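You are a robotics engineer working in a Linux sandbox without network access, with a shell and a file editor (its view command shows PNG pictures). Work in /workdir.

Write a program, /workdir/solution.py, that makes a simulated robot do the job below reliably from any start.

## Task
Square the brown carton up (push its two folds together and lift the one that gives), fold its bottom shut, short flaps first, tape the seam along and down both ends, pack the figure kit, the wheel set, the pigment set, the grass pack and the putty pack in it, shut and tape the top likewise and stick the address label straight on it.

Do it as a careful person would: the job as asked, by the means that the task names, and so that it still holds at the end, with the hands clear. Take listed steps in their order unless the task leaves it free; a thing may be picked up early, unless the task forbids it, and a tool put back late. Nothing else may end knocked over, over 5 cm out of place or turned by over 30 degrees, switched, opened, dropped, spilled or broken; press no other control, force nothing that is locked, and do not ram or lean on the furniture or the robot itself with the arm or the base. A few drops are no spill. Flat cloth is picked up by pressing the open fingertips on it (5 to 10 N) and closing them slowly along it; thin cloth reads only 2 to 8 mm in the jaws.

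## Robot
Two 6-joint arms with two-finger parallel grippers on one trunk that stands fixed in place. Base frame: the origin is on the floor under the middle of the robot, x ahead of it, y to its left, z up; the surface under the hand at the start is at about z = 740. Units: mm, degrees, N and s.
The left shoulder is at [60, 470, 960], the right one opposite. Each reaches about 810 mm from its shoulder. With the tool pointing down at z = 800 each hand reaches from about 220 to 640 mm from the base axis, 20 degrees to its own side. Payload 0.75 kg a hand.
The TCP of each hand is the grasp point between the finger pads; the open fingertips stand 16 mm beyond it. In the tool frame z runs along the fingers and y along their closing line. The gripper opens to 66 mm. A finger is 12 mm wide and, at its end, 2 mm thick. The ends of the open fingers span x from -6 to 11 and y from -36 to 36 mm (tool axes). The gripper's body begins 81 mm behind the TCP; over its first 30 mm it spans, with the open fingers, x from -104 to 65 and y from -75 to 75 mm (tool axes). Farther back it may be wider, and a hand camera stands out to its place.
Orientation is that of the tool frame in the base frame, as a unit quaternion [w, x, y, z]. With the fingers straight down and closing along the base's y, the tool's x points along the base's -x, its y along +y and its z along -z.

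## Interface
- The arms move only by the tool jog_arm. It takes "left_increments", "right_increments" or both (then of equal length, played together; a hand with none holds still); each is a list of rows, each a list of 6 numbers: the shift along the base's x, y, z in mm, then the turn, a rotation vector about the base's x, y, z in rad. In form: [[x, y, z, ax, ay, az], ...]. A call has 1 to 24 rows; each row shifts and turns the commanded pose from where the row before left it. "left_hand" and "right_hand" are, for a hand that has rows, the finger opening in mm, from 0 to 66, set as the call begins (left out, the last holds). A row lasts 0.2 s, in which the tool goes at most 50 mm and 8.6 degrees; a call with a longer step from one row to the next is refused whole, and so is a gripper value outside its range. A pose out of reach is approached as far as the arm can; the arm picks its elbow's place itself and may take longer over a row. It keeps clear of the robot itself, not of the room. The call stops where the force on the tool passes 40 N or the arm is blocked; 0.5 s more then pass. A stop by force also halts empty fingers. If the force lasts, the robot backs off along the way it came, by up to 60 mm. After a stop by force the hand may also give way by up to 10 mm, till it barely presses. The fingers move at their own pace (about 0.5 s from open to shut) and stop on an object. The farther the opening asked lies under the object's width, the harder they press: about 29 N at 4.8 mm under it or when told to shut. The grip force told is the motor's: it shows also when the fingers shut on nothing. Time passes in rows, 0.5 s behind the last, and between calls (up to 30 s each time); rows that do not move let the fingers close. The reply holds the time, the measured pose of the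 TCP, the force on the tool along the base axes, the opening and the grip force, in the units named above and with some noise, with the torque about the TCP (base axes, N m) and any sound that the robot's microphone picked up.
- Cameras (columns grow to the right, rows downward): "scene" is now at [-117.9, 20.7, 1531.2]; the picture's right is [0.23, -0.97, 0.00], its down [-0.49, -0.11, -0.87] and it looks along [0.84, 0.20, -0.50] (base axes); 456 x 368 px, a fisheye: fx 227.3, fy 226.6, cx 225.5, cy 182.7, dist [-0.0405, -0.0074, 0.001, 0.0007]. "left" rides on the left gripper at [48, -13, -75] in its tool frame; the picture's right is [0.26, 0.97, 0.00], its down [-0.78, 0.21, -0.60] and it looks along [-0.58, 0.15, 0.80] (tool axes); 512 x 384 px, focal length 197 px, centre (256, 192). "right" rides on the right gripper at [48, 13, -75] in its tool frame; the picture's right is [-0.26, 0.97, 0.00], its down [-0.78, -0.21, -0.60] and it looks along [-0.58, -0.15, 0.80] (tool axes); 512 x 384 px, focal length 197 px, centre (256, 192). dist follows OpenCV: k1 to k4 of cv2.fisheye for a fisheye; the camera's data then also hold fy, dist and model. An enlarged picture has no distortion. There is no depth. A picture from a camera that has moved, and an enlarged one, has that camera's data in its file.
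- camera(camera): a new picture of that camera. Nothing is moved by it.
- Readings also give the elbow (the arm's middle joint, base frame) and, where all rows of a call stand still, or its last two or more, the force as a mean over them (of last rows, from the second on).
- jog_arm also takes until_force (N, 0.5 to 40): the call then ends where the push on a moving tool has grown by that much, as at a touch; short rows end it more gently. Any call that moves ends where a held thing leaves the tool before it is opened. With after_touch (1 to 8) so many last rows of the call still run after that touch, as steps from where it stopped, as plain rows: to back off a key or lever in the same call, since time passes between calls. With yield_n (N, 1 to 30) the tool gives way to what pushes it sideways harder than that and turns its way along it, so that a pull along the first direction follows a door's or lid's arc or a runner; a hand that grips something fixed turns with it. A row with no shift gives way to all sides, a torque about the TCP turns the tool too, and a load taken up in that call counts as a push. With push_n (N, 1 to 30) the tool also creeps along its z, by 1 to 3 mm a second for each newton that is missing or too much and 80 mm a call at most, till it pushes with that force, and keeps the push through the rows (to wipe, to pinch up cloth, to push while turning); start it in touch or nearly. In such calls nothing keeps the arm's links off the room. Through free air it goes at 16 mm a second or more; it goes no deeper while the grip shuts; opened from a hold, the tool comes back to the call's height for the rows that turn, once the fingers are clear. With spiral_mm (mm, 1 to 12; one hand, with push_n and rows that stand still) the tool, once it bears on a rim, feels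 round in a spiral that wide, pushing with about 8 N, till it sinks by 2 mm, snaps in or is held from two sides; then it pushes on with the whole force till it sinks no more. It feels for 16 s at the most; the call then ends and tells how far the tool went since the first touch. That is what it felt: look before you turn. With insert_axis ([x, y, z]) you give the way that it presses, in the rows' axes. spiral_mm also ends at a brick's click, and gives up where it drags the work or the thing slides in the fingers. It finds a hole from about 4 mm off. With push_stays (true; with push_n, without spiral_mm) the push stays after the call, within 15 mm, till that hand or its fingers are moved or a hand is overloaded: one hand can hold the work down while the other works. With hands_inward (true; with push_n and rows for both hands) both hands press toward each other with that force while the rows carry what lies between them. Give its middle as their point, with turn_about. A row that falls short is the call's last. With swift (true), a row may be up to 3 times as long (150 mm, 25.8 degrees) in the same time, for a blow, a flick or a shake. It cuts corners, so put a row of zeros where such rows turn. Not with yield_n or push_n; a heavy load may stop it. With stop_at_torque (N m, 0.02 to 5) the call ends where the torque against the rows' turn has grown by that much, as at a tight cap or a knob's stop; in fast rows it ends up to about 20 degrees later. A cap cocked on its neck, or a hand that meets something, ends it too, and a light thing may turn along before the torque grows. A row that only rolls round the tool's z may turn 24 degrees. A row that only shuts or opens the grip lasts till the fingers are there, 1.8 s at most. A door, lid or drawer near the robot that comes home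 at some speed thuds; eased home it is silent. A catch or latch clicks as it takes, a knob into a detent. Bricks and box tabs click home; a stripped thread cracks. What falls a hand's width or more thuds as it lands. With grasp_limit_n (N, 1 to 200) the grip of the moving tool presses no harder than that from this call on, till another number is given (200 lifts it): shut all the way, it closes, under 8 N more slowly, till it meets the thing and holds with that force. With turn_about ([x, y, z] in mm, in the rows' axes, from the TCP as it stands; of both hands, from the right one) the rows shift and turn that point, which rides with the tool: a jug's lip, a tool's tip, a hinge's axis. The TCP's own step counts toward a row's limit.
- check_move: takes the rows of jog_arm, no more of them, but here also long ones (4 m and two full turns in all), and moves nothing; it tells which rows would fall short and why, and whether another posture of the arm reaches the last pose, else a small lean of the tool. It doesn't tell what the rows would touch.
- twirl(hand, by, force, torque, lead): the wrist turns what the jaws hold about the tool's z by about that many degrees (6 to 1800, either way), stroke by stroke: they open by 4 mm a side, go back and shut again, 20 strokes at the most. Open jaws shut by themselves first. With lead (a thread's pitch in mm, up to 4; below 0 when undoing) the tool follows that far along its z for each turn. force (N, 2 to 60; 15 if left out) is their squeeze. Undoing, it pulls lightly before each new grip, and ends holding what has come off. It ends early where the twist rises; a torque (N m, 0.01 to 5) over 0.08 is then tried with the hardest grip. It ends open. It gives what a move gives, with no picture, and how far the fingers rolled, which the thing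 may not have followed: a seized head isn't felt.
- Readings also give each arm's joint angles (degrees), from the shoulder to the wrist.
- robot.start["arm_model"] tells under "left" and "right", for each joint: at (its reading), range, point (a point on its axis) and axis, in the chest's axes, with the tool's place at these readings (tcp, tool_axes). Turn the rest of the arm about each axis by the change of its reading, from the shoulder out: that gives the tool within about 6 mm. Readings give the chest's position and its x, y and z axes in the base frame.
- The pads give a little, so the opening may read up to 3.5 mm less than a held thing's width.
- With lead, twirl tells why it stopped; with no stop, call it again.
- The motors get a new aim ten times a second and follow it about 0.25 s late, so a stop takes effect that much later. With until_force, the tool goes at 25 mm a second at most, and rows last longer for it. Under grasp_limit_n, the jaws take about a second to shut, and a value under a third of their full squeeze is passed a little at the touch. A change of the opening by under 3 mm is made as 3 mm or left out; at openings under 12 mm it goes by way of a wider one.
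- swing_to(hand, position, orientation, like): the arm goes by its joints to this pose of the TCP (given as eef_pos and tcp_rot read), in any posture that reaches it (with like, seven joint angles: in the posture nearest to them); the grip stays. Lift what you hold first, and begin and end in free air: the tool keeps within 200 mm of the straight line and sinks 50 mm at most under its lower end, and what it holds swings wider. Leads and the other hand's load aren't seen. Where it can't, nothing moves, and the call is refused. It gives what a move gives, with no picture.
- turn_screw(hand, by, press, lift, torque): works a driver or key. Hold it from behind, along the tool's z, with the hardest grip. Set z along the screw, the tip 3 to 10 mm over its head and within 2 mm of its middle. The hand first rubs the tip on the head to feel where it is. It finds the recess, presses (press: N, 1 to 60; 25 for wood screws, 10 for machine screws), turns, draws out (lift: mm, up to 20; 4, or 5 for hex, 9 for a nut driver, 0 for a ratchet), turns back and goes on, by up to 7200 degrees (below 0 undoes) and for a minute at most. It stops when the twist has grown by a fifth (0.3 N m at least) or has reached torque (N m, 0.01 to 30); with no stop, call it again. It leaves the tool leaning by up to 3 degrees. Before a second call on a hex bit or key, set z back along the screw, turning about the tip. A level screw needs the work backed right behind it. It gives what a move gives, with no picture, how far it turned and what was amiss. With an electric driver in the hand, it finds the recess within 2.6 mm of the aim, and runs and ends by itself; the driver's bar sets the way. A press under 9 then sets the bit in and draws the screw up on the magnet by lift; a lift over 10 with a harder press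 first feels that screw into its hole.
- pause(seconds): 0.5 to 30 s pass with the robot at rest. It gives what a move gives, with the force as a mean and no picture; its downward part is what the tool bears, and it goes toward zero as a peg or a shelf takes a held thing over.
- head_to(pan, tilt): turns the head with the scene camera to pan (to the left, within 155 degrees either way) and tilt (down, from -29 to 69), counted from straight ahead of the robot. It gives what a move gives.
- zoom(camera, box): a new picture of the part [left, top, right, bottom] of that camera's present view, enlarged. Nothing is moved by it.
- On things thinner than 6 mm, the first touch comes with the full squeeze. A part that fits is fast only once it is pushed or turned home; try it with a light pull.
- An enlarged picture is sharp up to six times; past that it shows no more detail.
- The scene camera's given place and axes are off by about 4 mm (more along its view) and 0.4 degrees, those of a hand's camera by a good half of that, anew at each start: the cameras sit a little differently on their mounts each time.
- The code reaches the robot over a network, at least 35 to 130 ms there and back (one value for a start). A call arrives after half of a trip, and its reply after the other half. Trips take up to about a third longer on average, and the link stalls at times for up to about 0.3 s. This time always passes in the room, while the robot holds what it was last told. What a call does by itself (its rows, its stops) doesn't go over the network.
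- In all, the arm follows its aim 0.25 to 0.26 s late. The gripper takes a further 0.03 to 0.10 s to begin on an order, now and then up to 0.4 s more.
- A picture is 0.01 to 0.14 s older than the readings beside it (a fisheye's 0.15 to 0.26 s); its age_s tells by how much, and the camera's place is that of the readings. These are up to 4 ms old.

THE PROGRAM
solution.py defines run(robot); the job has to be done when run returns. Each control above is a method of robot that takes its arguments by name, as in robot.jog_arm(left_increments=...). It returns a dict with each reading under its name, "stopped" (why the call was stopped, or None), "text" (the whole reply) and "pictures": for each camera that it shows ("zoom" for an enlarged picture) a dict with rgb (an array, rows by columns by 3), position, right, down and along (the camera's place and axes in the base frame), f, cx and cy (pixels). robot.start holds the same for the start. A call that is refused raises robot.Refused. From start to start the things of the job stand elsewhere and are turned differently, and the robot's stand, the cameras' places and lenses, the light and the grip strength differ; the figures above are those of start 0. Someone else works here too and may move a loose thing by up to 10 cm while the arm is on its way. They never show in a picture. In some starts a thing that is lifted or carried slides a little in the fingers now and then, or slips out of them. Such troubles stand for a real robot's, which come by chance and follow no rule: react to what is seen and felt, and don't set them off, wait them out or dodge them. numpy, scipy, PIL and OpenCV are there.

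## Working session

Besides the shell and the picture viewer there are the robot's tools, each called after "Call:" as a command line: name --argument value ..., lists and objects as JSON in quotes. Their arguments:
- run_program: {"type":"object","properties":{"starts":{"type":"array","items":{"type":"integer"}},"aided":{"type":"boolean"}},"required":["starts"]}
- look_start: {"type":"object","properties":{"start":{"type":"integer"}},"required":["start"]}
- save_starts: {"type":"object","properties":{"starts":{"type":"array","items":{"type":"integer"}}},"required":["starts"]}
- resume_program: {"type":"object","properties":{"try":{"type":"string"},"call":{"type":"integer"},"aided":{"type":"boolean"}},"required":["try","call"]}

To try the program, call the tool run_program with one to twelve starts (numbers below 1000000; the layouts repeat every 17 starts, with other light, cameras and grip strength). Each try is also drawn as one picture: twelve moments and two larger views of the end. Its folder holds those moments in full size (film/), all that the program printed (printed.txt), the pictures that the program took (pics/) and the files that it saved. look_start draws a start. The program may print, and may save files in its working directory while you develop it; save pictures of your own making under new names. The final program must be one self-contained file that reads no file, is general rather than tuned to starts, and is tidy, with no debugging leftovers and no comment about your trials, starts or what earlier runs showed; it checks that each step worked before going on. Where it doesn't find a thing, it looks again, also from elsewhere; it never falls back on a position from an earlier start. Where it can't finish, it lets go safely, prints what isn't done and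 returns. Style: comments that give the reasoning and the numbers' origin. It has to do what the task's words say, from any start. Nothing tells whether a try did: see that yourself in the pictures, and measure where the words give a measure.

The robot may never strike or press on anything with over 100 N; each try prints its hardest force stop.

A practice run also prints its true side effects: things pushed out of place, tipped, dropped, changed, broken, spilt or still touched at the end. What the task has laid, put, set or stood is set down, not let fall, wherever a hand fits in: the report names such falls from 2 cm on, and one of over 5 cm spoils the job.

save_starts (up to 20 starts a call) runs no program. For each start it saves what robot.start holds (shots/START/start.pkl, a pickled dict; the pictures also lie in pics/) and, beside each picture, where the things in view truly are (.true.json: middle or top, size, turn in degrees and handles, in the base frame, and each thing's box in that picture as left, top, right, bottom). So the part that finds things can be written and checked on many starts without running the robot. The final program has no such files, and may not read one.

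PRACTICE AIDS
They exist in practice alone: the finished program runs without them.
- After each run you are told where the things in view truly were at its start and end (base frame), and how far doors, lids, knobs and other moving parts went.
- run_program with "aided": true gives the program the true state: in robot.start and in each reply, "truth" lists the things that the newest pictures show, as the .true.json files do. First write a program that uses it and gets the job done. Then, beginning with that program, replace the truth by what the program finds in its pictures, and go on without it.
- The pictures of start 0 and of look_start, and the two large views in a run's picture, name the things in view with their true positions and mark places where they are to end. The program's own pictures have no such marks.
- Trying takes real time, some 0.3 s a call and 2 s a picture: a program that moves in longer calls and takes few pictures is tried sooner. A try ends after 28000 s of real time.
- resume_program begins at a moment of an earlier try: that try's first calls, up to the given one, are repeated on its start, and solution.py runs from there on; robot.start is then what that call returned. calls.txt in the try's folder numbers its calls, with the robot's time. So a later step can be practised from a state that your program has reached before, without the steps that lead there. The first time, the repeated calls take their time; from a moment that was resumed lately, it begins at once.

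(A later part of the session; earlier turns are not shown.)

```bash
cd /workdir; cat src/30_eye.py src/35_shapes.py
```

```text
# ---------------------------------------------------------------- the scene camera

HEAD = {"pan": 0, "tilt": 58}       # the fisheye then covers all the work, so the head never moves again
# Joint angles that put the open fingertips before the bare table in varied postures, 80 mm or more above it.
SHOW_FINGERS = [(43, 11, 98, 12, 70, 68), (28, 12, 114, 9, 52, 81), (-1, -30, 144, 24, 63, 57),
                (26, -29, 136, 0, 69, 85), (23, -18, 152, 14, 40, 89), (17, 30, 101, 49, 65, 72),
                (35, 6, 125, 79, 44, 54), (-12, -5, 146, 47, 53, -15)]
# How far each arm's joint readings (degrees) and the camera's mount (mm, degrees) are commonly off.
USUAL_ERROR = vec(*[1, 0.25, 0.25, 1.5, 2, 2] * 2, 3, 3, 5, 0.4, 0.4, 0.4)


# Tints as View.colour gives them, measured on the things themselves, lit and in shade. Table and carton are "brown".
TINTS = [("brown", 0.03, -0.02), ("grey", -0.17, 0.32), ("green", -0.42, 0), ("green", -0.16, -0.22), ("blue", -0.42, 0.6),
         ("orange", 0.36, -0.43), ("orange", 0.48, -0.75), ("yellow", 0.02, -0.45), ("yellow", 0.08, -0.8), ("red", 0.7, 0.1),
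         ("pink", 0.18, -0.02)]


def camera_frame(picture):
    return Pose(picture["position"], np.column_stack([picture[k] for k in ("right", "down", "along")]))


class View:
    """A picture with its pinhole camera. Colours are taken relative to `table`, which takes out the colour cast."""

    def __init__(self, picture, camera, table=None, masked=True):
        self.rgb, self.f, self.centre = picture["rgb"], float(picture["f"]), vec(picture["cx"], picture["cy"])
        self.camera, self.table, self.masked = camera, table, masked
        self.ridges = {}

    def pixels(self, points):
        d = self.camera.inv() @ points
        return self.centre + self.f * d[..., :2] / d[..., 2:]

    def at_height(self, pixels, z):
        d = (np.asarray(pixels, float) - self.centre) / self.f
        d = np.concatenate([d, np.ones_like(d[..., :1])], -1) @ self.camera.R.T
        return self.camera.p + d * (z - self.camera.p[2]) / d[..., 2:]

    def scale(self, point):
        """Pixels a millimetre at this point."""
        return self.f / (self.camera.inv() @ point)[2]

    @cached_property
    def table_scale(self):
        """The same where the picture's middle meets the table."""
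        return self.scale(self.at_height(np.divide(self.rgb.shape[1::-1], 2), TABLE))

    def read(self, points, image):
        """The image's values where these points show; the border stands in for what lies outside."""
        u, v = np.rint(self.pixels(points)).astype(int).T
        return image[v.clip(0, self.rgb.shape[0] - 1), u.clip(0, self.rgb.shape[1] - 1)]

    @cached_property
    def colour(self):
        """The logarithms of red over green, of blue over green, and of green."""
        red, green, blue = cv2.split(np.log((cv2.GaussianBlur(self.rgb.astype(np.float32), (0, 0), 0.9) + 3)
                                            / np.float32(self.table + 3)))
        return np.dstack([red - green, blue - green, green])

    @cached_property
    def nearest_tint(self):
        return np.argmin([((self.colour[..., :2] - np.float32(tint[1:])) ** 2).sum(2) for tint in TINTS], 0)

    def tinted(self, name):
        return np.array([tint[0] == name for tint in TINTS])[self.nearest_tint]

    @cached_property
    def white(self):
        return self.tinted("grey") & (self.colour[..., 2] > -0.15)

    @cached_property
    def blind(self):
        """The picture's border and, unless a dark thing is sought, the robot's own dark grey parts."""
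        robot = np.uint8(self.tinted("grey") & (self.colour[..., 2] < -0.4) & self.masked)
        blind = cv2.dilate(cv2.morphologyEx(robot, cv2.MORPH_OPEN, np.ones((5, 5))), np.ones((7, 7))) > 0
        blind[[0, -1]] = blind[:, [0, -1]] = True
        return blind

    @cached_property
    def edges(self):
        """For each of twelve directions, how clearly a step or a thin line runs that way, from 0 to 1."""
        image = np.log(self.rgb.astype(np.float32) + 50)
        energy = np.array([sum((cv2.filter2D(image, -1, kernel) ** 2).sum(2) for kernel in edge_filters(angle))
                           for angle in range(0, 180, 15)])
        grain = np.median(energy[:, ::3, ::3][:, ~self.blind[::3, ::3]])
        return energy / (energy + 20 * grain + 0.5 * energy.mean(0))

    def support(self, points, directions, slack, shifts=np.zeros((1, 3))):
        """How well the picture bears out these edge points, if they may be off by `slack` pixels: a mean for each shift.

        Only what stands out from its surroundings counts, so print and shading give nothing.
        """
        if slack not in self.ridges:
            blur = lambda width: np.array([cv2.GaussianBlur(layer, (0, 0), width) for layer in self.edges])
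            self.ridges[slack] = np.concatenate((blur(slack) - blur(3 + 2 * slack)) * ~self.blind)
        height, width = self.blind.shape
        layer = np.rint(heading((self.pixels(points + directions) - self.pixels(points)).T) / 15) % 12
        x, y, z = np.float32(self.camera.inv() @ points).T[:, None] + np.float32(shifts @ self.camera.R).T[..., None]
        u, v = (np.clip(self.f * d / z + float(c), 0, n - 1) for d, c, n in zip((x, y), self.centre, (width, height)))
        return cv2.remap(self.ridges[slack], u, v + np.float32(layer * height), cv2.INTER_LINEAR).mean(1)


def edge_filters(angle):
    """A filter for steps and one for lines that run at this angle; they are long, to get faint ones out of the grain."""
    v, u = np.mgrid[-10:11, -10:11]
    along, across = (u * cosd(angle) + v * sind(angle)) / 3.5, (v * cosd(angle) - u * sind(angle)) / 1.8
    window = np.exp(-(across ** 2 + along ** 2) / 2)
    pair = np.sin(1.5 * across) * window, np.cos(1.5 * across) * window
    return [np.float32(kernel - window * kernel.sum() / window.sum()) for kernel in pair]


def find_fingertip(view, tool, width, side, reach):
    """Matches a dark finger's outline within `reach` mm of its expected place; gives the tip's pixel and a score."""
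    corners = view.pixels(tool @ finger(width, side, 24))
    end, scale = corners[:4].mean(0), view.scale(tool.p)
    grey = np.log(cv2.GaussianBlur(view.rgb.max(2).astype(np.float32), (0, 0), 0.7) + 8)
    dark = np.percentile(grey, 3)
    grey = np.clip(grey, dark + 0.45, dark + 1.1)       # all backgrounds look alike, and all parts of the hand
    r, (u, v) = int(30 * scale), np.round(end).astype(int)
    outline = (view.pixels(tool @ finger(width, side, 40)) - (u, v) + r + 0.5) * 8 - 0.5
    shape = cv2.fillConvexPoly(np.zeros((16 * r + 8,) * 2, np.uint8),
                               cv2.convexHull(np.round(outline).astype(np.int32)), 255)
    shape = cv2.resize(shape, (2 * r + 1,) * 2, interpolation=cv2.INTER_AREA) / np.float32(255)
    near = np.hypot(*np.mgrid[-r:r + 1, -r:r + 1]) < 0.8 * np.linalg.norm(corners[4:].mean(0) - end)
    kernel = (cv2.GaussianBlur(shape, (0, 0), 1.5 * scale) - shape) * near
    kernel /= np.where(kernel > 0, kernel[kernel > 0].sum(), -kernel[kernel < 0].sum())
    score = cv2.filter2D(grey, -1, kernel)
    rows, columns = np.indices(score.shape)
    window = np.hypot(columns - u, rows - v)[1:-1, 1:-1] < reach * scale
    j, i = np.add(np.unravel_index(np.argmax(score[1:-1, 1:-1] * window), window.shape), 1)
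    return end + (i - u + peak(*score[j, i - 1:i + 2]), j - v + peak(*score[j - 1:j + 2, i])), score[j, i]


def peak(before, at, after):
    """Where between three samples their parabola has its top."""
    return np.clip(0.5 * (before - after) / (before - 2 * at + after - 1e-9), -1, 1)


class Eye:
    def __init__(self, body):
        self.body, self.mount, self.table = body, Pose(), None
        self.feeder = self.gun_home = None      # where these were seen; both are needed again later
        body.call("head_to", **HEAD)
        self.lens = dict(body.call("camera", camera="scene")["pictures"]["scene"], rgb=None)

    def picture(self, point, span):
        """An enlarged picture, about `span` mm wide at the point in its middle."""
        if not self.body.still:     # a picture is up to 0.26 s old, and the arms come to rest as late
            self.body.wait(0.5)
        lens = self.lens
        d = camera_frame(lens).inv() @ point
        angle = np.arctan2(np.hypot(*d[:2]), d[2])
        angle *= 1 + sum(k * angle ** (2 * n) for n, k in enumerate(lens["dist"], 1))
        middle = vec(lens["cx"], lens["cy"]) + vec(lens["f"], lens["fy"]) * angle * unit(d[:2])
        size = int(span * lens["f"] / np.linalg.norm(d))
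        u, v = map(int, np.clip(middle - size / 2, 0, vec(456, 368) - size))
        return self.body.call("zoom", camera="scene", box=[u, v, u + size, v + size])["pictures"]["zoom"]

    def view(self, point, span, masked=True):
        picture = self.picture(point, span)
        return View(picture, camera_frame(picture) @ self.mount, self.table, masked)

    def hand_view(self, hand, masked=True):
        """From a hand's camera, whose place is told by the joint readings and so has their errors."""
        self.body.wait(0.5)
        picture, arm = self.body.call("camera", camera=hand)["pictures"][hand], self.body.arm[hand]
        camera = arm.pose @ forward(hand, arm.q - arm.offset).inv() @ camera_frame(picture)
        return View(picture, camera, np.median(picture["rgb"][::4, ::4], (0, 1)), masked)

    def views(self, point, span, masked=True):
        """Looks at a place for as long as more is asked for: twice from the head, then from above with each free hand."""
        yield self.view(point, span, masked)
        yield self.view(point, 1.4 * span, masked)
        yield from self.from_above(point, masked)

    def from_above(self, point, masked=True):
        for hand in HANDS[::1 if point[1] > 0 else -1]:
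            line = (point - shoulder(hand)) * (1, 1, 0)
            if self.body.arm[hand].put_down is None and np.linalg.norm(line) < 760:
                spot = shoulder(hand) + unit(line) * np.clip(np.linalg.norm(line) - 150, 280, 460) + 100 * Z
                self.body.swing(**{hand: Pose(spot, rz(heading(line)) @ ry(12) @ DOWN)}, grip={hand: 66})
                view = self.hand_view(hand, masked)
                self.body.rest([hand])
                yield view

    def calibrate(self):
        """Finds what the joint readings and the camera's mount are off by, from the fingertips in the pictures.

        Both errors stay the same through a start; with them known, hands and camera agree within a millimetre.
        They could still be off together, so one touch ties them to the table.
        """
        body, shots, touches = self.body, [], []
        for q in SHOW_FINGERS:
            body.swing(*[forward(hand, q) for hand in HANDS], grip=dict.fromkeys(HANDS, 66))
            shots += [(hand, arm.q - arm.offset, arm.width, self.picture(arm.pose.p, 200)) for hand, arm in body.arm.items()]

        def model(errors, hand, q, picture):
            offsets = errors[:12].reshape(2, 6)[HANDS.index(hand)]
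            return View(picture, camera_frame(picture) @ Pose().nudged(errors[12:])), forward(hand, q + offsets)

        def misses(errors):
            rest = [errors / USUAL_ERROR / 2, [3 * ((forward("left", q + errors[:6]) @ TIP)[2] - TABLE) for q in touches]]
            for (hand, q, width, picture), side, pixel in tips:
                view, tool = model(errors, hand, q, picture)
                rest.append((view.pixels(tool @ finger(width, side, 0))[:4].mean(0) - pixel) / view.scale(tool.p))
            return np.concatenate(rest)

        def refine(errors):
            errors = least_squares(misses, errors, loss="soft_l1").x
            self.mount = Pose().nudged(errors[12:])
            for arm, offsets in zip(body.arm.values(), errors[:12].reshape(2, 6)):
                arm.recalibrate(offsets - arm.offset)
            return errors

        errors = np.zeros(18)
        for reach in (28, 8, 4):
            tips = []
            for shot, side in itertools.product(shots, (1, -1)):
                hand, q, width, picture = shot
                pixel, score = find_fingertip(*model(errors, hand, q, picture), width, side, reach)
                if score > 0.4:     # a whole tip before the table scores 0.45 to 0.6
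                    tips.append((shot, side, pixel))
            errors = refine(errors)
        DBG('cal', len(tips), np.abs(misses(errors)[18:]).mean(), errors)
        if len(tips) < 18 or np.abs(misses(errors)[18:]).mean() > 1.0:
            raise Trouble("the fingertips can't be made out in the pictures")
        body.rest()
        bare = lattice((250, 520), (400, 600), (TABLE, TABLE), n=12)        # the job's things all lie to the right of this
        view = self.view(bare.mean(0), 500)
        self.table = np.median(view.read(bare, view.rgb), 0)
        tool = place(bare.mean(0), DOWN)
        body.swing(left=tool + 40 * Z, grip={"left": 0})
        felt = body.feel_table("left", tool)
        touches.append(body.arm["left"].q - body.arm["left"].offset)
        body.leave(["left"])
        errors = refine(errors)
        DBG('cal', felt, np.abs(misses(errors)[18:]).mean(), errors)
        return True
# ---------------------------------------------------------------- matching shapes to pictures

class Prism:
    """A convex outline, anticlockwise in the frame's x and y, that reaches from `low` to `high` along its z."""

    def __init__(self, frame, outline, low, high):
        outline = np.asarray(outline, float)
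        flanks = (np.roll(outline, -1, 0) - outline)[:, ::-1] * (1, -1)
        flanks /= np.linalg.norm(flanks, axis=1, keepdims=True)
        self.rims = [frame @ np.c_[outline, [z] * len(outline)] for z in (low, high)]
        self.normals = np.vstack([np.c_[flanks, [0] * len(outline)], -Z, Z]) @ frame.R.T
        self.offsets = np.r_[(flanks * outline).sum(1), -low, high] + self.normals @ frame.p

    def edges(self, eye):
        """Both ends of each edge that faces the eye. Of a round flank only the two outermost lines count."""
        facing = self.normals @ eye > self.offsets
        flanks, before = facing[:-2], np.roll(facing[:-2], 1)
        upright = flanks | before if len(flanks) < 12 else flanks != before
        return np.concatenate([np.stack(self.rims, 1)[upright]] + [
            np.stack([rim, np.roll(rim, -1, 0)], 1)[flanks | end] for rim, end in zip(self.rims, facing[-2:])])

    def hides(self, points, eye):
        rate = (eye - points) @ self.normals.T
        crossing = (self.offsets - 0.3 - points @ self.normals.T) / (rate + 1e-9)
        return np.where(rate < 0, crossing, 0).max(1) < np.where(rate > 0, crossing, 1).min(1)


def block(frame, x, y, z):
    return Prism(frame, [(x[0], y[0]), (x[1], y[0]), (x[1], y[1]), (x[0], y[1])], *z)


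def drum(centre, radius, z):
    return Prism(Pose((*centre, 0)), [(radius * cosd(a), radius * sind(a)) for a in range(0, 360, 15)], *z)


def sketch(view, pose, parts, spacing, among=None):
    """Points on the parts' edges that the camera can see past `among`, and the edges' directions."""
    eye = pose.inv() @ view.camera.p
    ends = np.concatenate([part.edges(eye) for part in parts])
    lengths = np.linalg.norm(ends[:, 1] - ends[:, 0], axis=1)
    directions = (ends[:, 1] - ends[:, 0]) / lengths[:, None]
    way = np.arange(spacing / 2, lengths.sum(), spacing)
    n = np.searchsorted(lengths.cumsum(), way)
    points = ends[n, 1] - directions[n] * (lengths.cumsum()[n] - way)[:, None]
    seen = ~np.any([part.hides(points, eye) for part in among or parts], 0)
    return points[seen], directions[n][seen]


def slide_to_fit(view, parts, pose, reach, turn_by):
    """Shifts and turns a thing over the table, in ever finer steps, to where its edges are borne out best.

    Gives a score, up to 1, and the pose.
    """
    slack, step = next(level for level in ((4, 7), (2.5, 4), (1.5, 2), (0.7, 0.7)) if 3 * level[1] <= reach)
    size = max(np.ptp(np.concatenate([part.rims[0] for part in parts]), axis=0)) / 2
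    fine = np.degrees(step / size)
    shifts = lattice((-reach, reach), (-reach, reach), n=2 * int(np.ceil(reach / step)) + 1) @ np.eye(3)[:2]
    tries = []
    for n, angle in enumerate(np.linspace(-turn_by, turn_by, 2 * int(np.ceil(turn_by / fine)) + 1)):
        turned = Pose(pose.p, rz(angle) @ pose.R)
        if n == 0 or step > 3 and n % 4 == 0:
            points, directions = sketch(view, turned, parts, size * (0.03 + step / 150))
        scores = view.support(turned @ points, directions @ turned.R.T, slack, shifts)
        tries += [(scores[i], turned + shifts[i]) for i in np.argsort(scores)[-8:]]
    if step < 1:
        return max(tries, key=first)
    best = []       # the coarsest steps can mislead, so four different places are followed up
    for _, pose in sorted(tries, key=first, reverse=True):
        if len(best) < (4 if step > 5 else 1) and not any(agree(pose, other, 15, 4 * fine) for other in best):
            best.append(pose)
    return max((slide_to_fit(view, parts, pose, 1.75 * step, 1.5 * fine) for pose in best), key=first)


class Sighting(Pose):
    """Where a thing was seen, and in which of its possible states."""

    def __init__(self, pose, name, state, parts, masked):
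        super().__init__(pose.p, pose.R)
        self.name, self.state, self.parts, self.masked = name, state, parts, masked


def find(eye, name, shapes, near, reach, turn_by, span=480, masked=True):
    """Looks for a thing within `reach` mm and `turn_by` degrees of `near`, a pose on the floor under it.

    For each state that it may be in, `shapes` gives its frame over that pose and its parts in that frame.
    """
    def best(view, near, reach, turn_by):
        score, pose, state = max(((*slide_to_fit(view, parts, near @ frame, reach, turn_by), state)
                                  for state, (frame, parts) in shapes.items()), key=first)
        return score, pose, state, pose @ shapes[state][0].inv()

    for view in eye.views(near.p + max(frame.p[2] for frame, _ in shapes.values()) * Z, span, masked):
        score, pose, state, under = best(view, near, reach, turn_by)
        if len(shapes) > 1:
            score, pose, state, _ = best(view, under, 12, 4)
        DBGF(name, score, pose, state)
        if score > 0.09:        # a thing in plain view scores 0.12 to 0.3
            return Sighting(pose, name, state, shapes[state][1], masked)
    raise Trouble(f"the {name} isn't to be seen")


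def confirm(eye, seen, span=480):
    """Others work here too, so a thing is looked at again when the hands have come up to it."""
    view = eye.view(seen.p, span, seen.masked)
    (here, pose), (elsewhere, _) = (slide_to_fit(view, seen.parts, seen, *bounds) for bounds in ((12, 6), (110, 30)))
    DBG('confirm', seen.name, '%.2f %.2f' % (here, elsewhere), seen.step_to(pose)[[0, 1, 5]])
    if elsewhere > 1.3 * here or not agree(pose, seen, 7, 4):
        raise Trouble(f"the {seen.name} has been moved")


def first(pair):
    return pair[0]


def climb(score, start, steps, rounds=4):
    """Changes one number at a time while the score grows, by steps that are halved each round. Gives score and numbers."""
    best = score(start), np.asarray(start, float)
    for scale in 0.5 ** np.arange(rounds):
        for _ in range(12):
            before = best[0]
            for step in np.diag(steps) * scale:
                best = max([best] + [(score(tried), tried) for tried in (best[1] + step, best[1] - step)], key=first)
            if best[0] <= before:
                break
    return best


class Evidence:
    """A picture that is above zero where a thing seems to be, and below zero where it seems not to be."""

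    def __init__(self, view, image):
        self.view, self.sums = view, np.cumsum(np.pad(image, 1), axis=1, dtype=float)

    def within(self, corners):
        """The sum inside the outline of these corners, by Green's theorem, and the outline's area."""
        hull = cv2.convexHull(np.float32(self.view.pixels(corners)))[:, 0]
        sides = np.roll(hull, -1, 0) - hull
        rim = hull + sides * np.linspace(0.02, 0.98, 25)[:, None, None]
        sums = ndimage.map_coordinates(self.sums, [rim[..., 1] + 1, rim[..., 0] + 0.5], order=1, mode="nearest")
        return sums.mean(0) @ sides[:, 1], cv2.contourArea(hull)
```

```bash
cd /workdir; cat src/48_see_packs.py src/50_packs.py src/58_see_carton.py
```

```text
# ---------------------------------------------------------------- finding the packs

# Length, width, height and colour, from the pictures.
PACKS = {"figure kit": (84, 52, 26), "wheel set": (66, 44, 30), "pigment set": (88, 34, 34),
         "grass pack": (58, 42, 24), "putty pack": (78, 30, 28)}
PACK_TINTS = dict(zip(PACKS, ("green", "blue", "orange", "yellow", "red")))
PACK_SEEN = 0.28        # a pack in plain view scores 0.4 to 0.75, anything else 0.15 at most


class Pack(Pose):
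    """A pack as it lies on the table: its frame is in the middle of its top, x along the longer side of that."""

    def __init__(self, name, size, x, y, yaw):
        super().__init__((x, y, TABLE + size[2]), rz(yaw))
        self.name, self.size = name, size
        self.low, self.high = np.multiply(size, (-0.5, -0.5, -1)), np.multiply(size, (0.5, 0.5, 0))
        self.corners = self @ lattice(*zip(self.low, self.high), n=2)


def pack_evidence(view, name):
    """A pack is its colour with white print, and blends of both between. Other things may be in front of it."""
    own = view.tinted(PACK_TINTS[name])
    brush = cv2.getStructuringElement(cv2.MORPH_ELLIPSE, (int(8 * view.table_scale) * 2 + 1,) * 2)
    white = view.white | view.tinted("pink") & (PACK_TINTS[name] in ("orange", "red"))
    white &= cv2.dilate(np.uint8(own), brush) > 0
    between = cv2.morphologyEx(np.uint8(own | white), cv2.MORPH_CLOSE, brush) > 0
    table = view.tinted("brown") & (view.colour[..., 2] > -1)
    return Evidence(view, np.select([own, white, between, table, view.blind], [1, 0.6, 0.2, -0.8, 0], -0.1))


def fit_pack(view, name, middle, sizes, yaws):
    """A score up to 1 and the pack near this point that explains the picture best; in doubt it lies flat."""
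    evidence, fits = pack_evidence(view, name), []
    for size, yaw in itertools.product(sizes, yaws):
        start = view.at_height(view.pixels(middle), TABLE + size[2] / 2)
        total, at = climb(lambda at: evidence.within(Pack(name, size, *at).corners)[0], (*start[:2], yaw), (4, 4, 8))
        fits.append((total * (1 if size == PACKS[name] else 0.9), Pack(name, size, *at)))
    total, pack = max(fits, key=first)
    return total / evidence.within(pack.corners)[1], pack


def spot_pack(eye, view, name):
    """Fits the pack where its colour is densest beside white print, lying flat, on its side or on its end."""
    length, width, height = PACKS[name]
    places = lattice((190, 760), (-330, 800), n=150) @ np.eye(3)[:2] + (TABLE + 15) * Z
    places = places[~FEEDER.hides(eye.feeder.inv() @ places, eye.feeder.inv() @ view.camera.p)]     # the label has red print
    size = int(30 * view.table_scale)
    own, white = (cv2.blur(np.float32(mask), (size, size)) for mask in (view.tinted(PACK_TINTS[name]), view.white))
    likely = np.pad((own * np.minimum(white, 0.1))[1:-1, 1:-1], 1)
    sizes = [(length, width, height), (length, height, width), (width, height, length)]
    return fit_pack(view, name, places[view.read(places, likely).argmax()], sizes, (0, 45, 90, 135))


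def table_views(eye):
    """Ever more pictures of the table: two wide ones, then closer ones, in which print blurs less, then the hands'."""
    halves = [vec(450, y, TABLE) for y in (500, -20)]
    yield [eye.view(half, 620) for half in halves]
    yield [eye.view(vec(x, y, TABLE), 380) for x in (330, 560) for y in (-130, 110, 350, 590)]
    for half in halves:
        yield list(eye.from_above(half))


def find_packs(eye, names):
    best = dict.fromkeys(names, (0, None))
    for views in table_views(eye):
        for view, name in itertools.product(views, [name for name in names if best[name][0] < PACK_SEEN]):
            best[name] = max(best[name], spot_pack(eye, view, name), key=first)
        DBGK(best)
        missing = [name for name in names if best[name][0] < PACK_SEEN]
        if not missing:
            return {name: best[name][1] for name in names}
    raise Trouble(f"the {missing[0]} isn't to be seen")


def close_look(eye, pack):
    """The same pack from a picture that shows it large: good to about a millimetre and a degree."""
    for view in eye.views(pack.p, 300):
        score, closer = spot_pack(eye, view, pack.name)
        DBGK({pack.name: (score, closer)})
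        if score > PACK_SEEN:
            return closer
    raise Trouble(f"the {pack.name} isn't to be seen")


def confirm_pack(eye, pack):
    view = eye.view(pack.p, 300)
    total, area = pack_evidence(view, pack.name).within(pack.corners)
    best = fit_pack(view, pack.name, pack @ (pack.low * Z / 2), [pack.size], [yaw_of(pack)])[0]
    DBG('confirm', pack.name, '%.2f %.2f' % (total / area, best))
    if total / area < max(0.05, 0.7 * best):
        raise Trouble(f"the {pack.name} has been moved")


def find_packed(eye, box):
    """The packs whose colour shows in the open carton; even one that lies under another shows over 300 square mm."""
    view = eye.view(box.p - 30 * Z, 320)
    opening = box @ lattice((-WIDTH / 2, WIDTH / 2), (-LENGTH / 2, LENGTH / 2), (0, 0), n=2)
    lit = view.colour[..., 2] + view.colour[..., :2].max(2).clip(0) > -1       # card in deep shade looks orange
    shown = {name: Evidence(view, cv2.erode(np.uint8(view.tinted(tint) & lit), np.ones((3, 3)))).within(opening)[0]
             for name, tint in PACK_TINTS.items()}
    DBG('packed', np.round(list(shown.values())) // view.scale(box.p) ** 2)
    return [name for name in PACKS if shown[name] > 100 * view.scale(box.p) ** 2]
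# ---------------------------------------------------------------- handling the packs

# Where packs wait while the carton is made: left of all that work, and far enough apart for the fingers.
WAITING = [(545, 610), (425, 560), (545, 490), (425, 440), (545, 370), (425, 680)]
HAND_OVER = [(300, 150), (275, 125)]        # both hands reach these
PACK_GRIP = 12                      # N: holds a pack of 100 g many times over and doesn't crush it
PACKING_PITCH = 14                  # the hand's rear camera then passes above the carton's rim
HOVER = 80                          # from this height the hand doesn't hide the pack


def pack_opening(pack):
    return min(66, pack.size[1] + 18)


def pack_grip(pack, flip, pitch, roll):
    """The tool's pose in the pack's frame. The tips go 13 mm deep, or less where the lower one would meet the table."""
    depth = min(13, pack.size[2] - 3 - (pack_opening(pack) / 2 + 1.5) * abs(sind(roll)))
    return place(-depth * Z, rz(flip) @ rx(roll) @ ry(-pitch) @ DOWN)


def obstacles(eye, pack, others):
    """Boxes (frame, low corner, high corner) that a hand at this pack has to keep off."""
    feeder = (eye.feeder, (-57, -60, -75), (86, 60, 0))
    leaflet = (Pose(), (max(550, pack.p[0] + 60), -999, 0), (999, -60, 1100))
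    return [feeder, leaflet, PLATE] + [(other, other.low, other.high) for other in others]


def choose_grip(pack, boxes, hands=HANDS, pitches=(PACKING_PITCH, 0, 22, 30, 38, -14, -22, -30, -38)):
    """The hand and the grip (flip, pitch, roll) that reach this pack with the least slant and the most room.

    Pitch is about the closing line and keeps the pads flat on the pack, so it costs less than roll.
    """
    outline = np.vstack([HAND_BODY] + [finger(pack_opening(pack), s, d) for s in (1, -1) for d in (12, 25, 40, 60)])
    options = []
    for grip in itertools.product((0, 180), pitches, (0, 8, -8, 14, -14, 19, -19, 24, -24)):
        local = pack_grip(pack, *grip)
        tool = pack @ local
        bite = -(local @ TIP)[2] - pack.size[1] / 2 * abs(np.tan(np.radians(grip[2])))     # of the upper finger
        for hand in hands:
            if bite > 4 and at_ease(hand, tool) and at_ease(hand, tool + HOVER * Z):
                room = min(gap(tool @ outline, *box) for box in boxes)
                cost = abs(grip[2]) + 0.3 * abs(grip[1] - PACKING_PITCH) + 0.03 * abs(inverse(hand, tool)[5])
                options.append((cost + 5 * max(0, 12 - room) + 50 * (hand == "right"), hand, grip))
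    return min(options)[1:] if options else (None, None)


def check_hold(body, hand, pack):
    if not pack.size[1] - 8 < body.arm[hand].width < pack.size[1] + 6:
        raise Trouble(f"the {pack.name} isn't in the fingers")


def pick_pack(body, eye, pack, hand, grip):
    """Takes the pack and lifts it over its neighbours."""
    arm, tool = body.arm[hand], pack @ pack_grip(pack, *grip)
    body.swing(**{hand: tool + HOVER * Z}, grip={hand: pack_opening(pack)})
    confirm_pack(eye, pack)
    body.move(**{hand: tool + 25 * Z}, speed=20, free=True)
    confirm_pack(eye, pack)
    body.move(**{hand: tool}, speed=8)
    if arm.held_back()[2] > 5:
        raise Trouble(f"a finger has landed on the {pack.name}")
    body.grip(hand, 0, rows=8, grasp_limit_n=PACK_GRIP)
    check_hold(body, hand, pack)
    arm.put_down = lambda: set_down(body, hand, pack, tool, max(HOVER, arm.pose.p[2] - tool.p[2] + 20))
    body.move(**{hand: tool + 52 * Z}, speed=15)
    check_hold(body, hand, pack)


def set_down(body, hand, pack, tool, height):
    body.swing(**{hand: tool + height * Z})
    check_hold(body, hand, pack)
    body.move(**{hand: tool + 12 * Z}, speed=15, free=True)
    body.move(**{hand: tool}, speed=5)
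    body.release(hand, pack_opening(pack))
    body.move(**{hand: tool + HOVER * Z}, speed=20)


def set_aside(body, eye, pack, others, boxes):
    """Moves one pack to a free waiting place or, from the right hand's side, to where the left can take it."""
    hand, grip = choose_grip(pack, boxes)
    if hand is None:
        raise Trouble(f"the {pack.name} lies out of reach")
    spots = [spot for spot in (WAITING if hand == "left" else HAND_OVER)
             if all(np.hypot(*(spot - other.p[:2])) > 90 for other in others)]
    local = pack_grip(pack, 0, grip[1], 0)      # once it is lifted, a pack lies square between the pads
    ends = [flat_pose(*spot, pack.p[2], yaw) @ local for spot in spots for yaw in sorted(range(-165, 181, 15), key=abs)]
    end = next((e for e in ends if at_ease(hand, e) and at_ease(hand, e + HOVER * Z)), None)
    if end is None:
        raise Trouble(f"there is no free place for the {pack.name}")
    pick_pack(body, eye, pack, hand, grip)
    lifted = body.arm[hand].goal
    if lifted.p[0] > 450 and lifted.p[1] < 200:     # first back from the label feeder
        way = lifted + 70 * unit((shoulder(hand) - lifted.p) * (1, 1, 0))
        if hand == "right":                         # this one has to pass in front of it
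            way = flat_pose(390, -220, pack.p[2] + 52, 60) @ local
        body.swing(**{hand: way})
    set_down(body, hand, pack, end, 52)
    body.rest([hand])


def clear_packs(body, eye):
    """Squaring and turning the carton need the whole middle of the table, so the packs wait at the side."""
    eye.feeder = eye.feeder or find_label(eye)
    *others, pack = sorted(find_packs(eye, PACKS).values(), key=lambda pack: (pack.p[1] < 340, pack.p[1]))
    if pack.p[1] >= 340:
        return True
    pack = close_look(eye, pack)
    set_aside(body, eye, pack, others, obstacles(eye, pack, others))
# ---------------------------------------------------------------- finding the carton

# The carton's measures between its creases, from the pictures.
LENGTH, WIDTH, DEPTH, FLAP, CARD = 220.0, 150.0, 91.0, 75.0, 3.5
END, SIDE = LENGTH / 2 + CARD, WIDTH / 2 + CARD         # from the middle to the outer faces
# Lying, the carton is a sleeve. Its frame is on the table under the front wall's middle, y along that wall.
# Standing, its frame is level with the upper long creases, y along the seam.
RIM_ON_FLAPS, RIM_ON_BOTTOM = TABLE + DEPTH + FLAP + 1, TABLE + DEPTH + 2.5
# Here both arms reach all round the carton, clear of the robot's plate, the label feeder and the tape gun.
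WORK = (335, 25)
# How far the short and the long flaps stand bent in at the stages of the work, in degrees.
UPRIGHT, SPLAYED, AJAR, CLOSED = (0, 0), (0, -42), (87, 53), (90, 90)


def carton_parts(upper, lower=0, angle=90, frame=Pose()):
    """Four upper flaps (two short, two long) bent in by the angles `upper`, the lower ones and the walls."""
    lean = WIDTH * vec(-sind(angle), -cosd(angle))
    a, b = vec(WIDTH / 2, -LENGTH / 2), vec(WIDTH / 2, LENGTH / 2)
    flaps, rest = [], []
    for (start, end), bent in zip(((b, b + lean), (a + lean, a), (a, b), (b + lean, a + lean)), upper):
        span = np.hypot(*(end - start))
        sunk = 4 * (span < LENGTH - 1)
        wall = frame @ flat_pose(*start, 0, heading(end - start))
        flap = lambda z, bend: block(wall @ Pose((0, -CARD / 2, z), rx(-bend)), (3, span - 3), (-CARD / 2, CARD / 2), (0, FLAP + 1))
        flaps.append(flap(-sunk, bent))
        rest += [flap(sunk - DEPTH, 180 - lower), block(wall, (0, span), (-CARD, 0), (sunk - DEPTH, -sunk))]
    return flaps + rest


def sleeves(*angles):
    """The shapes of the lying carton with its end walls raised by these angles."""
    return {a: (Pose(TABLE * Z), carton_parts([0] * 4, 0, a, Pose((DEPTH / 2, 0, SIDE), ry(90)))) for a in angles}


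def boxes(rim, *stages):
    """The shapes of the standing carton with its upper flaps at these stages."""
    return {(short, long): (Pose(rim * Z), carton_parts([short, short, long, long], 90 * (rim == RIM_ON_BOTTOM)))
            for short, long in stages}


def find_sleeve(eye):
    rough = find(eye, "carton", sleeves(2, 14, 35, 60, 78, 89), flat_pose(365, -95, 0), 160, 40, span=640)
    angles = (2, 6, 10, 14, 19, 25) if rough.state < 20 else rough.state + np.arange(-12, 10, 1.5)
    return find(eye, "carton", sleeves(*angles), rough - TABLE * Z, 14, 4, span=560)


def find_carton(eye, shapes, spot=WORK, yaw=0, turn_by=35):
    return find(eye, "carton", shapes, flat_pose(*spot, 0, yaw), 110, turn_by)


def taped(view, frame, stretch):
    """Whether tape, which is far more orange than card, runs all along this stretch of the frame's y."""
    orange = view.colour[..., 0] - view.colour[..., 1]
    def tint(x, y):
        return np.median(view.read(frame @ lattice((x - 12, x + 12), (y - 3, y + 3), (0, 0), n=5), orange))

    contrast = [tint(0, y) - (tint(-48, y) + tint(48, y)) / 2 for y in stretch]
    DBG('tape', np.round(100 * np.array(contrast)).astype(int))
    return min(contrast) > 0.2      # tape gives about 0.5, bare card 0
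```

```bash
cd /workdir; cat src/60_carton.py src/65_packing.py
```

```text
# ---------------------------------------------------------------- making the carton

SHUT, OPEN = dict.fromkeys(HANDS, 0), dict.fromkeys(HANDS, 66)


def pressing(sleeve, spots, rise, force):
    """Shut fingertips on both ends of the flat carton, as upright as the reach allows: slanted ones slip."""
    stage = {}
    for hand, spot in zip(HANDS, spots):
        point = sleeve @ spot + rise * Z
        out = unit((point - shoulder(hand)) * (1, 1, 0))
        tilt = np.degrees(np.arcsin(np.clip((np.hypot(*(point - shoulder(hand))[:2]) - 585) / 216, 0, 1)))
        stage[hand] = place(point, axes(out * sind(tilt) - Z * cosd(tilt), x=-out), TIP + 5 * X, -force * Z)
    return stage


def drag_flat(body, eye, sleeve, goal):
    # Each hand stays 285 mm ahead, to clear the trunk's plate.
    spots = [spot + X * max(0, 285 - (sleeve @ spot)[0]) / sleeve.R[0, 0] for spot in (vec(-20, 90, 8), vec(0, -200, 12))]
    body.swing(**pressing(sleeve, spots, 110, 0), grip=SHUT)
    body.follow([pressing(sleeve, spots, 25, 0)], free=True)
    confirm(eye, sleeve, 640)
    body.follow([pressing(sleeve, spots, 0, force) for force in (0, 10)], speed=6)
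    body.follow([pressing(sleeve.toward(goal, t), spots, 0, 10) for t in np.linspace(0, 1, 9)[1:]], speed=10, spin=3)
    body.follow([pressing(goal, spots, rise, 0) for rise in (0, 15)], speed=8)


def backstop(sleeve, back=0, rise=0, lean=22, force=0):
    """The left fingertips, shut and standing on the table against the left fold."""
    point = (0, LENGTH / 2 + 10 * cosd(lean) + back, rise)
    R = rx(-lean) @ rz(90) @ DOWN
    return (sleeve @ place(point, R, TIP - 5 * X)).pushing(sleeve.R @ (0, -force, -2 * (rise == 0)))


NOTCH_FINGER = TIP - 33 * Y         # the outer one of the open right fingers


def in_notch(sleeve, angle, radius=WIDTH, inward=0, down=0):
    """That fingertip at the right fold, which goes round the front wall's right crease as the carton opens."""
    point = (0, -LENGTH / 2 - radius * cosd(angle), CARD + 1 + radius * sind(angle))
    return (sleeve @ place(point, rx(18) @ DOWN, NOTCH_FINGER)).pushing(sleeve.R @ (0, inward, -down))


def raise_sleeve(body, eye, sleeve, angle):
    """Pushes the two folds together and lifts the right one till the end walls stand; gives the carton's frame then.

    A fingertip jams if it is slid over the table, so the left one is set down and the carton is pushed up to it.
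    """
    beside = in_notch(sleeve, angle) + sleeve.R @ (0, -10, 0)
    body.swing(backstop(sleeve, 5, 160), beside + 160 * Z, grip={"left": 0, "right": 66})
    body.move(backstop(sleeve, 5, 15), beside + 15 * Z, free=True)
    confirm(eye, sleeve, 640)
    if angle < 5:
        # The fold only gives when pushed within 2 mm of its crease, so that height is taken from a touch on the table.
        felt = body.feel_table("right", beside - (beside @ NOTCH_FINGER - sleeve.p)[2] * Z)
        DBG('felt', felt)
        sleeve, beside = sleeve + (felt - 1) * Z, beside + (felt - 1) * Z
    body.move(backstop(sleeve, 5), beside, speed=4)
    body.move(right=beside + 4 * sleeve.R[:, 1], speed=2)
    high = body.arm["right"].held_back()[2]
    DBG('high', high)
    sleeve = sleeve + sleeve.R @ (0, 5 + body.arm["left"].held_back()[1], -high)
    body.move(right=in_notch(sleeve, angle), speed=4)
    body.move(backstop(sleeve, force=11), in_notch(sleeve, angle, inward=12))
    DBGA('squeezed', sleeve, body)
    for last in (30, 84):
        stages = [{"left": backstop(sleeve, lean=np.interp(a, (50, 84), (22, 33)), force=force),
                   "right": in_notch(sleeve, a, inward=force, down=max(a - 30, 0) / 9)}
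                  for a in range(6, last + 1, 6) if a > angle for force in [np.interp(a, (14, 30, 84), (12, 8, 3))]]
        if stages and body.lag() < 9:
            body.follow(stages, speed=last / 12)
        DBGA(last, sleeve, body)
        angle = max(angle, last)
    if body.lag() >= 9:
        body.move(**{hand: arm.goal.pushing(0 * Z) + (0, -15 * MIRROR[hand], 25) for hand, arm in body.arm.items()},
                  speed=6)
        raise Trouble("a fingertip has lost its fold")
    return sleeve


def overbend(body, sleeve, start):
    """The creases spring back by about 50 degrees, less after a while held; their stop is at 135.

    The fingertip lies deep in the fold, so the walls stand 3 degrees beyond the angle it is sent to.
    """
    body.move(right=[in_notch(sleeve, a, down=np.interp(a, (105, 125), (12, 4))) for a in np.linspace(start, 131, 9)],
              speed=5)
    body.wait(30)
    body.move(right=[in_notch(sleeve, a, down=2) for a in np.linspace(131, 86.5, 8)], speed=6)
    body.move(right=[in_notch(sleeve, 86.5), in_notch(sleeve, 86.5, WIDTH + 25)], speed=3)


def square_up(body, eye):
    sleeve = find_sleeve(eye)
    angle, spot = sleeve.state, flat_pose(*WORK, TABLE)     # there nothing is in the way of the fingers at the folds
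    if angle > 86.5:
        return True
    if angle < 10 and not agree(sleeve, spot, 10, 4):
        drag_flat(body, eye, sleeve, spot)
    elif angle > 70:
        body.swing(right=in_notch(sleeve, angle - 3, WIDTH + 60), grip={"right": 66})
        body.move(right=in_notch(sleeve, angle - 3, WIDTH + 10), free=True)
        body.move(right=[in_notch(sleeve, angle - 3), in_notch(sleeve, angle - 3, down=12)], speed=4)
        overbend(body, sleeve, angle - 3)
    else:
        sleeve = raise_sleeve(body, eye, sleeve, angle)
        # Pressed down on its standing wall, the carton stays put without the left hand.
        body.move(backstop(sleeve, lean=33, force=1), in_notch(sleeve, 85, inward=2, down=15), speed=4)
        body.move([backstop(sleeve, 8, 15, 33), backstop(sleeve, 40, 60, 33), backstop(sleeve, 150, 180)], speed=12)
        overbend(body, sleeve, 85)
    body.leave()


def clamp(middle, back=0, force=0, roll=0, rise=12):
    """Both hands level against the end walls, rolled about the line between them.

    Fingertips hold by friction only within about 12 degrees of square on; that much lifts the wrists off the table.
    The left hand is open and the right one shut: three points all touch, four wouldn't.
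    """
    stage = {}
    for hand, m in MIRROR.items():
        tilt = rise * cosd(roll)
        R = ry(roll) @ rx(m * (90 - tilt)) @ rz(-90 * m) @ DOWN
        stage[hand] = (middle @ place((0, -m * (END + back + 5 * abs(sind(tilt))), 0), R)).pushing(m * force * middle.R[:, 1])
    return stage


def roll_over(body, eye, carton, start, roll_from, roll_to, end):
    """Takes the carton between the hands, lifts it, rolls it about its length and sets it down on the work spot."""
    force, aloft = 8, flat_pose(*WORK, TABLE + 165)     # its corners sweep a radius of 144 mm
    body.swing(**clamp(start + 170 * Z, 45, roll=roll_from), grip={"left": 66, "right": 0})
    body.follow([clamp(start + 30 * Z, 35, roll=roll_from), clamp(start, 12, roll=roll_from)], free=True)
    confirm(eye, carton)
    body.follow([clamp(start, 0, f, roll_from) for f in (0, force)], speed=4)
    DBGA('clamped', start, body)
    body.follow([clamp(start + 20 * Z, 0, force, roll_from), clamp(aloft, 0, force, roll_from)], speed=10)
    DBGA('lifted', aloft, body)
    body.follow([clamp(aloft, 0, force, r) for r in np.linspace(roll_from, roll_to, 19)], speed=15, spin=5)
    DBGA('rolled', aloft, body)
    body.follow([clamp(end + 10 * Z, 0, force, roll_to), clamp(end, 0, force, roll_to)], speed=8)
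    DBGA('down', end, body)
    body.follow([clamp(end, 0, 0, roll_to), clamp(end + 5 * Z, 20, 0, roll_to)], speed=6)
    body.follow([clamp(end + 170 * Z, 50, 0, roll_to)], speed=25)
    body.rest()


def stand_up(body, eye):
    """Onto its top flaps, so that the bottom is up. Held 10 mm above its middle, the hands clear the table."""
    carton = find_carton(eye, sleeves(86, 89, 92) | boxes(RIM_ON_FLAPS, UPRIGHT))
    if carton.state == UPRIGHT:
        return True
    roll_over(body, eye, carton, carton + (SIDE + 10) * Z, -90, 0, flat_pose(*WORK, TABLE + FLAP + DEPTH / 2) + 10 * X)


def on_flap(box, crease, angle, radius, R, back=0, force=0):
    """Fingertips `radius` up the outside of the flap at this crease, which is bent in by `angle`, or `back` off it.

    Of a flap that leans out they can't get at the outside; there they push its edge with their flank.
    """
    inward = -unit(crease * (1, 1, 0))
    along = lambda a: inward * sind(a) + Z * cosd(a)
    into = along(max(angle, 0) + 90)
    corner = 5 * abs(R[:, 0] @ into) + 1.5 * abs(R[:, 1] @ into)
    point = crease + FLAP * along(angle) - (FLAP - radius) * along(max(angle, 0)) - (CARD + corner + back) * into
    return (box @ place(point, R)).pushing(box.R @ into * force)


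def on_short_flaps(box, angle, radius=62, back=0, force=0):
    """Open fingers on both short flaps, whose creases lie 4 mm under the long ones. One tip would skew the carton.

    Leaning out by 33 degrees or more, the hand's plate stays beyond the ends of the long flaps.
    """
    lean = np.interp(radius, (30, 62), (33, 45))
    return {hand: on_flap(box, vec(0, -m * LENGTH / 2, -4), angle, radius, rx(m * lean) @ rz(90 * m) @ DOWN, back, force)
            for hand, m in MIRROR.items()}


def fold_short(body, eye, box):
    """Folds both short flaps in and on to their stop at 135 degrees.

    Held there for 20 s they spring back to 83 degrees, which is as flat as they will lie by themselves.
    """
    body.swing(**on_short_flaps(box + 90 * Z, 0, back=25), grip=OPEN)
    body.follow([on_short_flaps(box, 0, back=15)], free=True)
    confirm(eye, box)
    body.follow([on_short_flaps(box, a, force=min(a / 4, 4)) for a in np.linspace(0, 75, 8)], speed=6)
    deep = [on_short_flaps(box, a, 30, force=8 if a < 130 else 13) for a in (85, 95, 105, 115, 125, 134)]
    body.follow([on_short_flaps(box, 80, 30, force=4)] + deep, speed=4)
    DBGA(134, box, body, True)
    body.wait(30)
    body.follow([on_short_flaps(box, a, 30) for a in (120, 105, 90, 75, 60)], speed=5)
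    body.leave()


def on_long_flaps(box, angle, back=0, force=0):
    """Shut fingertips on the middle of both long flaps, the left hand's on the far one.

    These slants keep the hands 20 mm or more off the carton, the robot's plate and each other, and within reach.
    """
    return {"left": on_flap(box, WIDTH / 2 * X, angle, 63, rx(-40) @ ry(10) @ rz(90) @ DOWN, back, force),
            "right": on_flap(box, -WIDTH / 2 * X, angle, 61, rx(25) @ ry(-26) @ rz(60) @ DOWN, back, force)}


def fold_long(body, eye, box):
    """Shuts both long flaps and holds them a while. They spring back to about 53 degrees, till they are taped."""
    start = min(box.state[1], 0)
    body.swing(**on_long_flaps(box + 90 * Z, start, 15), grip=SHUT)
    body.follow([on_long_flaps(box, start, 12)], free=True)
    confirm(eye, box)
    body.follow([on_long_flaps(box, a, force=min((a - start) / 4, 6)) for a in np.linspace(start, 22, 7)], speed=6)
    # Here they bind on the short flaps' corners. They creep over these under about 11 N, so the push grows till they do.
    for force in np.arange(7.5, 19, 1.5):
        body.follow([on_long_flaps(box, 28, force=force)], speed=6)
        body.wait(1)
        far, near = (box.inv() @ (arm.pose @ TIP) for arm in body.arm.values())
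        if far[0] - near[0] < 97:       # both stand at about 33 degrees
            break
    else:
        body.follow([on_long_flaps(box, 22), on_long_flaps(box, 10, 10)], speed=6)
        raise Trouble("the long flaps jam on the short ones")
    DBGA(force, box, body)
    body.follow([on_long_flaps(box, a, force=7) for a in (45, 60, 75, 90)], speed=5)
    DBGA(90, box, body, True)
    body.wait(25)
    body.follow([on_long_flaps(box, a) for a in (75, 60, 45)] + [on_long_flaps(box, 45, 15)], speed=8)
    body.leave()


def fold_flaps(body, eye, rim):
    long = SPLAYED[1] * (rim == RIM_ON_BOTTOM)
    shapes = boxes(rim, (0, long), (50, long), (85, long), (85, 10), AJAR)
    box = find_carton(eye, shapes)
    if box.state == AJAR:
        return True
    fold_short(body, eye, box)
    box = find_carton(eye, shapes)
    if box.state[0] < 80:
        raise Trouble("the short flaps have sprung back")
    fold_long(body, eye, box)


def inside_long_flaps(box, angle, radius=52, back=0, force=0):
    """Shut fingertips on the inside of both long flaps, which lean out by `angle`; the left hand's on the near one."""
    stage = {}
    for hand, side, R in (("left", -1, rx(-35) @ rz(30) @ DOWN), ("right", 1, rx(35) @ rz(-90) @ DOWN)):
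        along, into = (vec(side * sind(a), 0, cosd(a)) for a in (angle, angle + 90))
        corner = 5 * abs(R[:, 0] @ into) + 1.5 * abs(R[:, 1] @ into)
        point = side * WIDTH / 2 * X + radius * along - (corner + back) * into
        stage[hand] = (box @ place(point, R)).pushing(box.R @ into * force)
    return stage


def splay(body, eye):
    """Bends both long flaps out, at once so that the carton doesn't tip, to let the hand's rear camera past."""
    box = find_carton(eye, boxes(RIM_ON_BOTTOM, UPRIGHT, (0, -20), SPLAYED))
    if box.state == SPLAYED:
        return True
    body.swing(**inside_long_flaps(box + 90 * Z, 0, back=15), grip=SHUT)
    confirm(eye, box)
    body.follow([inside_long_flaps(box, 0, back=15)], speed=20, free=True)
    body.follow([inside_long_flaps(box, a, force=min(a / 7, 4)) for a in (0, 10, 20, 30, 45, 60, 70, 80)], speed=6)
    DBGA(-80, box, body)
    body.wait(5)
    body.follow([inside_long_flaps(box, a) for a in (70, 55, 40, 25)], speed=8)
    body.leave()


def at_corners(box, side, back=0, force=0):
    """Open fingers astride two opposite upright edges: the left hand's is the far (side 1) or near one of its end."""
    stage = {}
    for hand, m in MIRROR.items():
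        corner, out = -m * vec(side * SIDE, END, 0), -m * unit((side, 1, 0))
        tool = place(corner + (back - 31) * out - 27 * Z, axes(-Z - 0.27 * out, x=out))
        stage[hand] = (box @ tool).pushing(-force * box.R @ unit(corner))
    return stage


def slide(body, eye, box, goal, side):
    """Pushes and turns the standing carton over the table. Held by two corners, it needs no friction."""
    body.swing(**at_corners(box + 110 * Z, side, 20), grip=OPEN)
    body.follow([at_corners(box + 55 * Z, side, 18)], free=True)
    confirm(eye, box)
    body.follow([at_corners(box + 10 * Z, side, 18), at_corners(box, side, 14)], speed=20, free=True)
    body.follow([at_corners(box, side, 0, f) for f in (0, 3)], speed=5)
    body.follow([at_corners(box.toward(goal, t), side, 0, 3) for t in np.linspace(0, 1, 19)[1:]], speed=15, spin=5)
    DBGA('slid', goal, body)
    body.follow([at_corners(goal, side), at_corners(goal, side, 14)], speed=7)
    body.leave()


def turn_across(body, eye, rim):
    """The first quarter of a half turn; the hands can't go round farther in one."""
    box = find_carton(eye, boxes(rim, CLOSED), yaw=45, turn_by=80)
    if yaw_of(box) > 70:
        return True
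    slide(body, eye, box, flat_pose(*WORK, rim, 90), 1)


def turn_along(body, eye, rim):
    box = find_carton(eye, boxes(rim, CLOSED), yaw=-45, turn_by=80)
    if agree(box, flat_pose(*WORK, rim), 20, 8):
        return True
    slide(body, eye, box, flat_pose(*WORK, rim), -1)


def turn_over(body, eye):
    """Onto its taped bottom, held by the middle of its walls."""
    box = find_carton(eye, boxes(RIM_ON_FLAPS, CLOSED) | boxes(RIM_ON_BOTTOM, UPRIGHT))
    if box.state == UPRIGHT:
        return True
    roll_over(body, eye, box, box - (DEPTH / 2 + 4) * Z, 0, -180, flat_pose(*WORK, TABLE + CARD + DEPTH / 2 + 4))
# ---------------------------------------------------------------- packing

# Each pack lies across the carton, 16 mm beyond its middle: place along the seam, height of its bed, and the roll.
# The hand's plate is 150 mm wide, so it only gets a pack to an end by rolling; that pack then sinks flat by 1 cm.
# The gaps of 12 mm or more are for the fingers. The putty rides on the grass, out of the short flaps' sweep.
BERTHS = {"figure kit": (-83, 7.5, -28), "wheel set": (84, 7.5, 28), "pigment set": (-23, 5.5, 0),
          "grass pack": (28, 5.5, 0), "putty pack": (19, 29.5, 0)}


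def in_berth(box, pack):
    """The tool's pose at the release."""
    (along, bed, roll), (_, width, height) = BERTHS[pack.name], pack.size
    edge = vec(0, -np.sign(roll) * width / 2, -height)
    berth = place(vec(16, along, TABLE + bed + height - RIM_ON_BOTTOM) + edge, rx(roll), edge)
    return box @ berth @ pack_grip(pack, 0, PACKING_PITCH, 0)


def pack_next(body, eye):
    box = find_carton(eye, boxes(RIM_ON_BOTTOM, SPLAYED))
    inside = find_packed(eye, box)
    if len(inside) == len(PACKS):
        return True
    pack, *others = find_packs(eye, [name for name in PACKS if name not in inside]).values()
    pack = close_look(eye, pack)
    room = obstacles(eye, pack, others) + [(box, (-SIDE - 50, -END, -DEPTH), (SIDE + 50, END, FLAP))]
    hand, grip = choose_grip(pack, room, ["left"], [PACKING_PITCH])
    if hand is None:
        return set_aside(body, eye, pack, others, room)
    pick_pack(body, eye, pack, hand, grip)
    arm, tool = body.arm[hand], in_berth(box, pack)
    inward = -0.25 * BERTHS[pack.name][0] * box.R[:, 1]
    high = RIM_ON_BOTTOM + FLAP + 60
    above = tool + inward + (high - tool.p[2]) * Z
    body.move(left=eased(hand, arm.goal + (high - arm.goal.p[2]) * Z), speed=25)
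    body.swing(left=above)
    check_hold(body, hand, pack)
    confirm(eye, box)
    body.move(left=tool + inward + 55 * Z, speed=20, free=True)
    arm.put_down = None         # from here on it is best left in the carton
    body.move(left=[tool + 10 * Z, tool], speed=6)
    DBGA('berth', box, body)
    body.release(hand, min(66, pack.size[1] + 7))
    body.move(left=[tool - 25 * tool.R[:, 2], tool + inward + 55 * Z], speed=8)
    body.move(left=above, speed=25)
    body.rest([hand])
```

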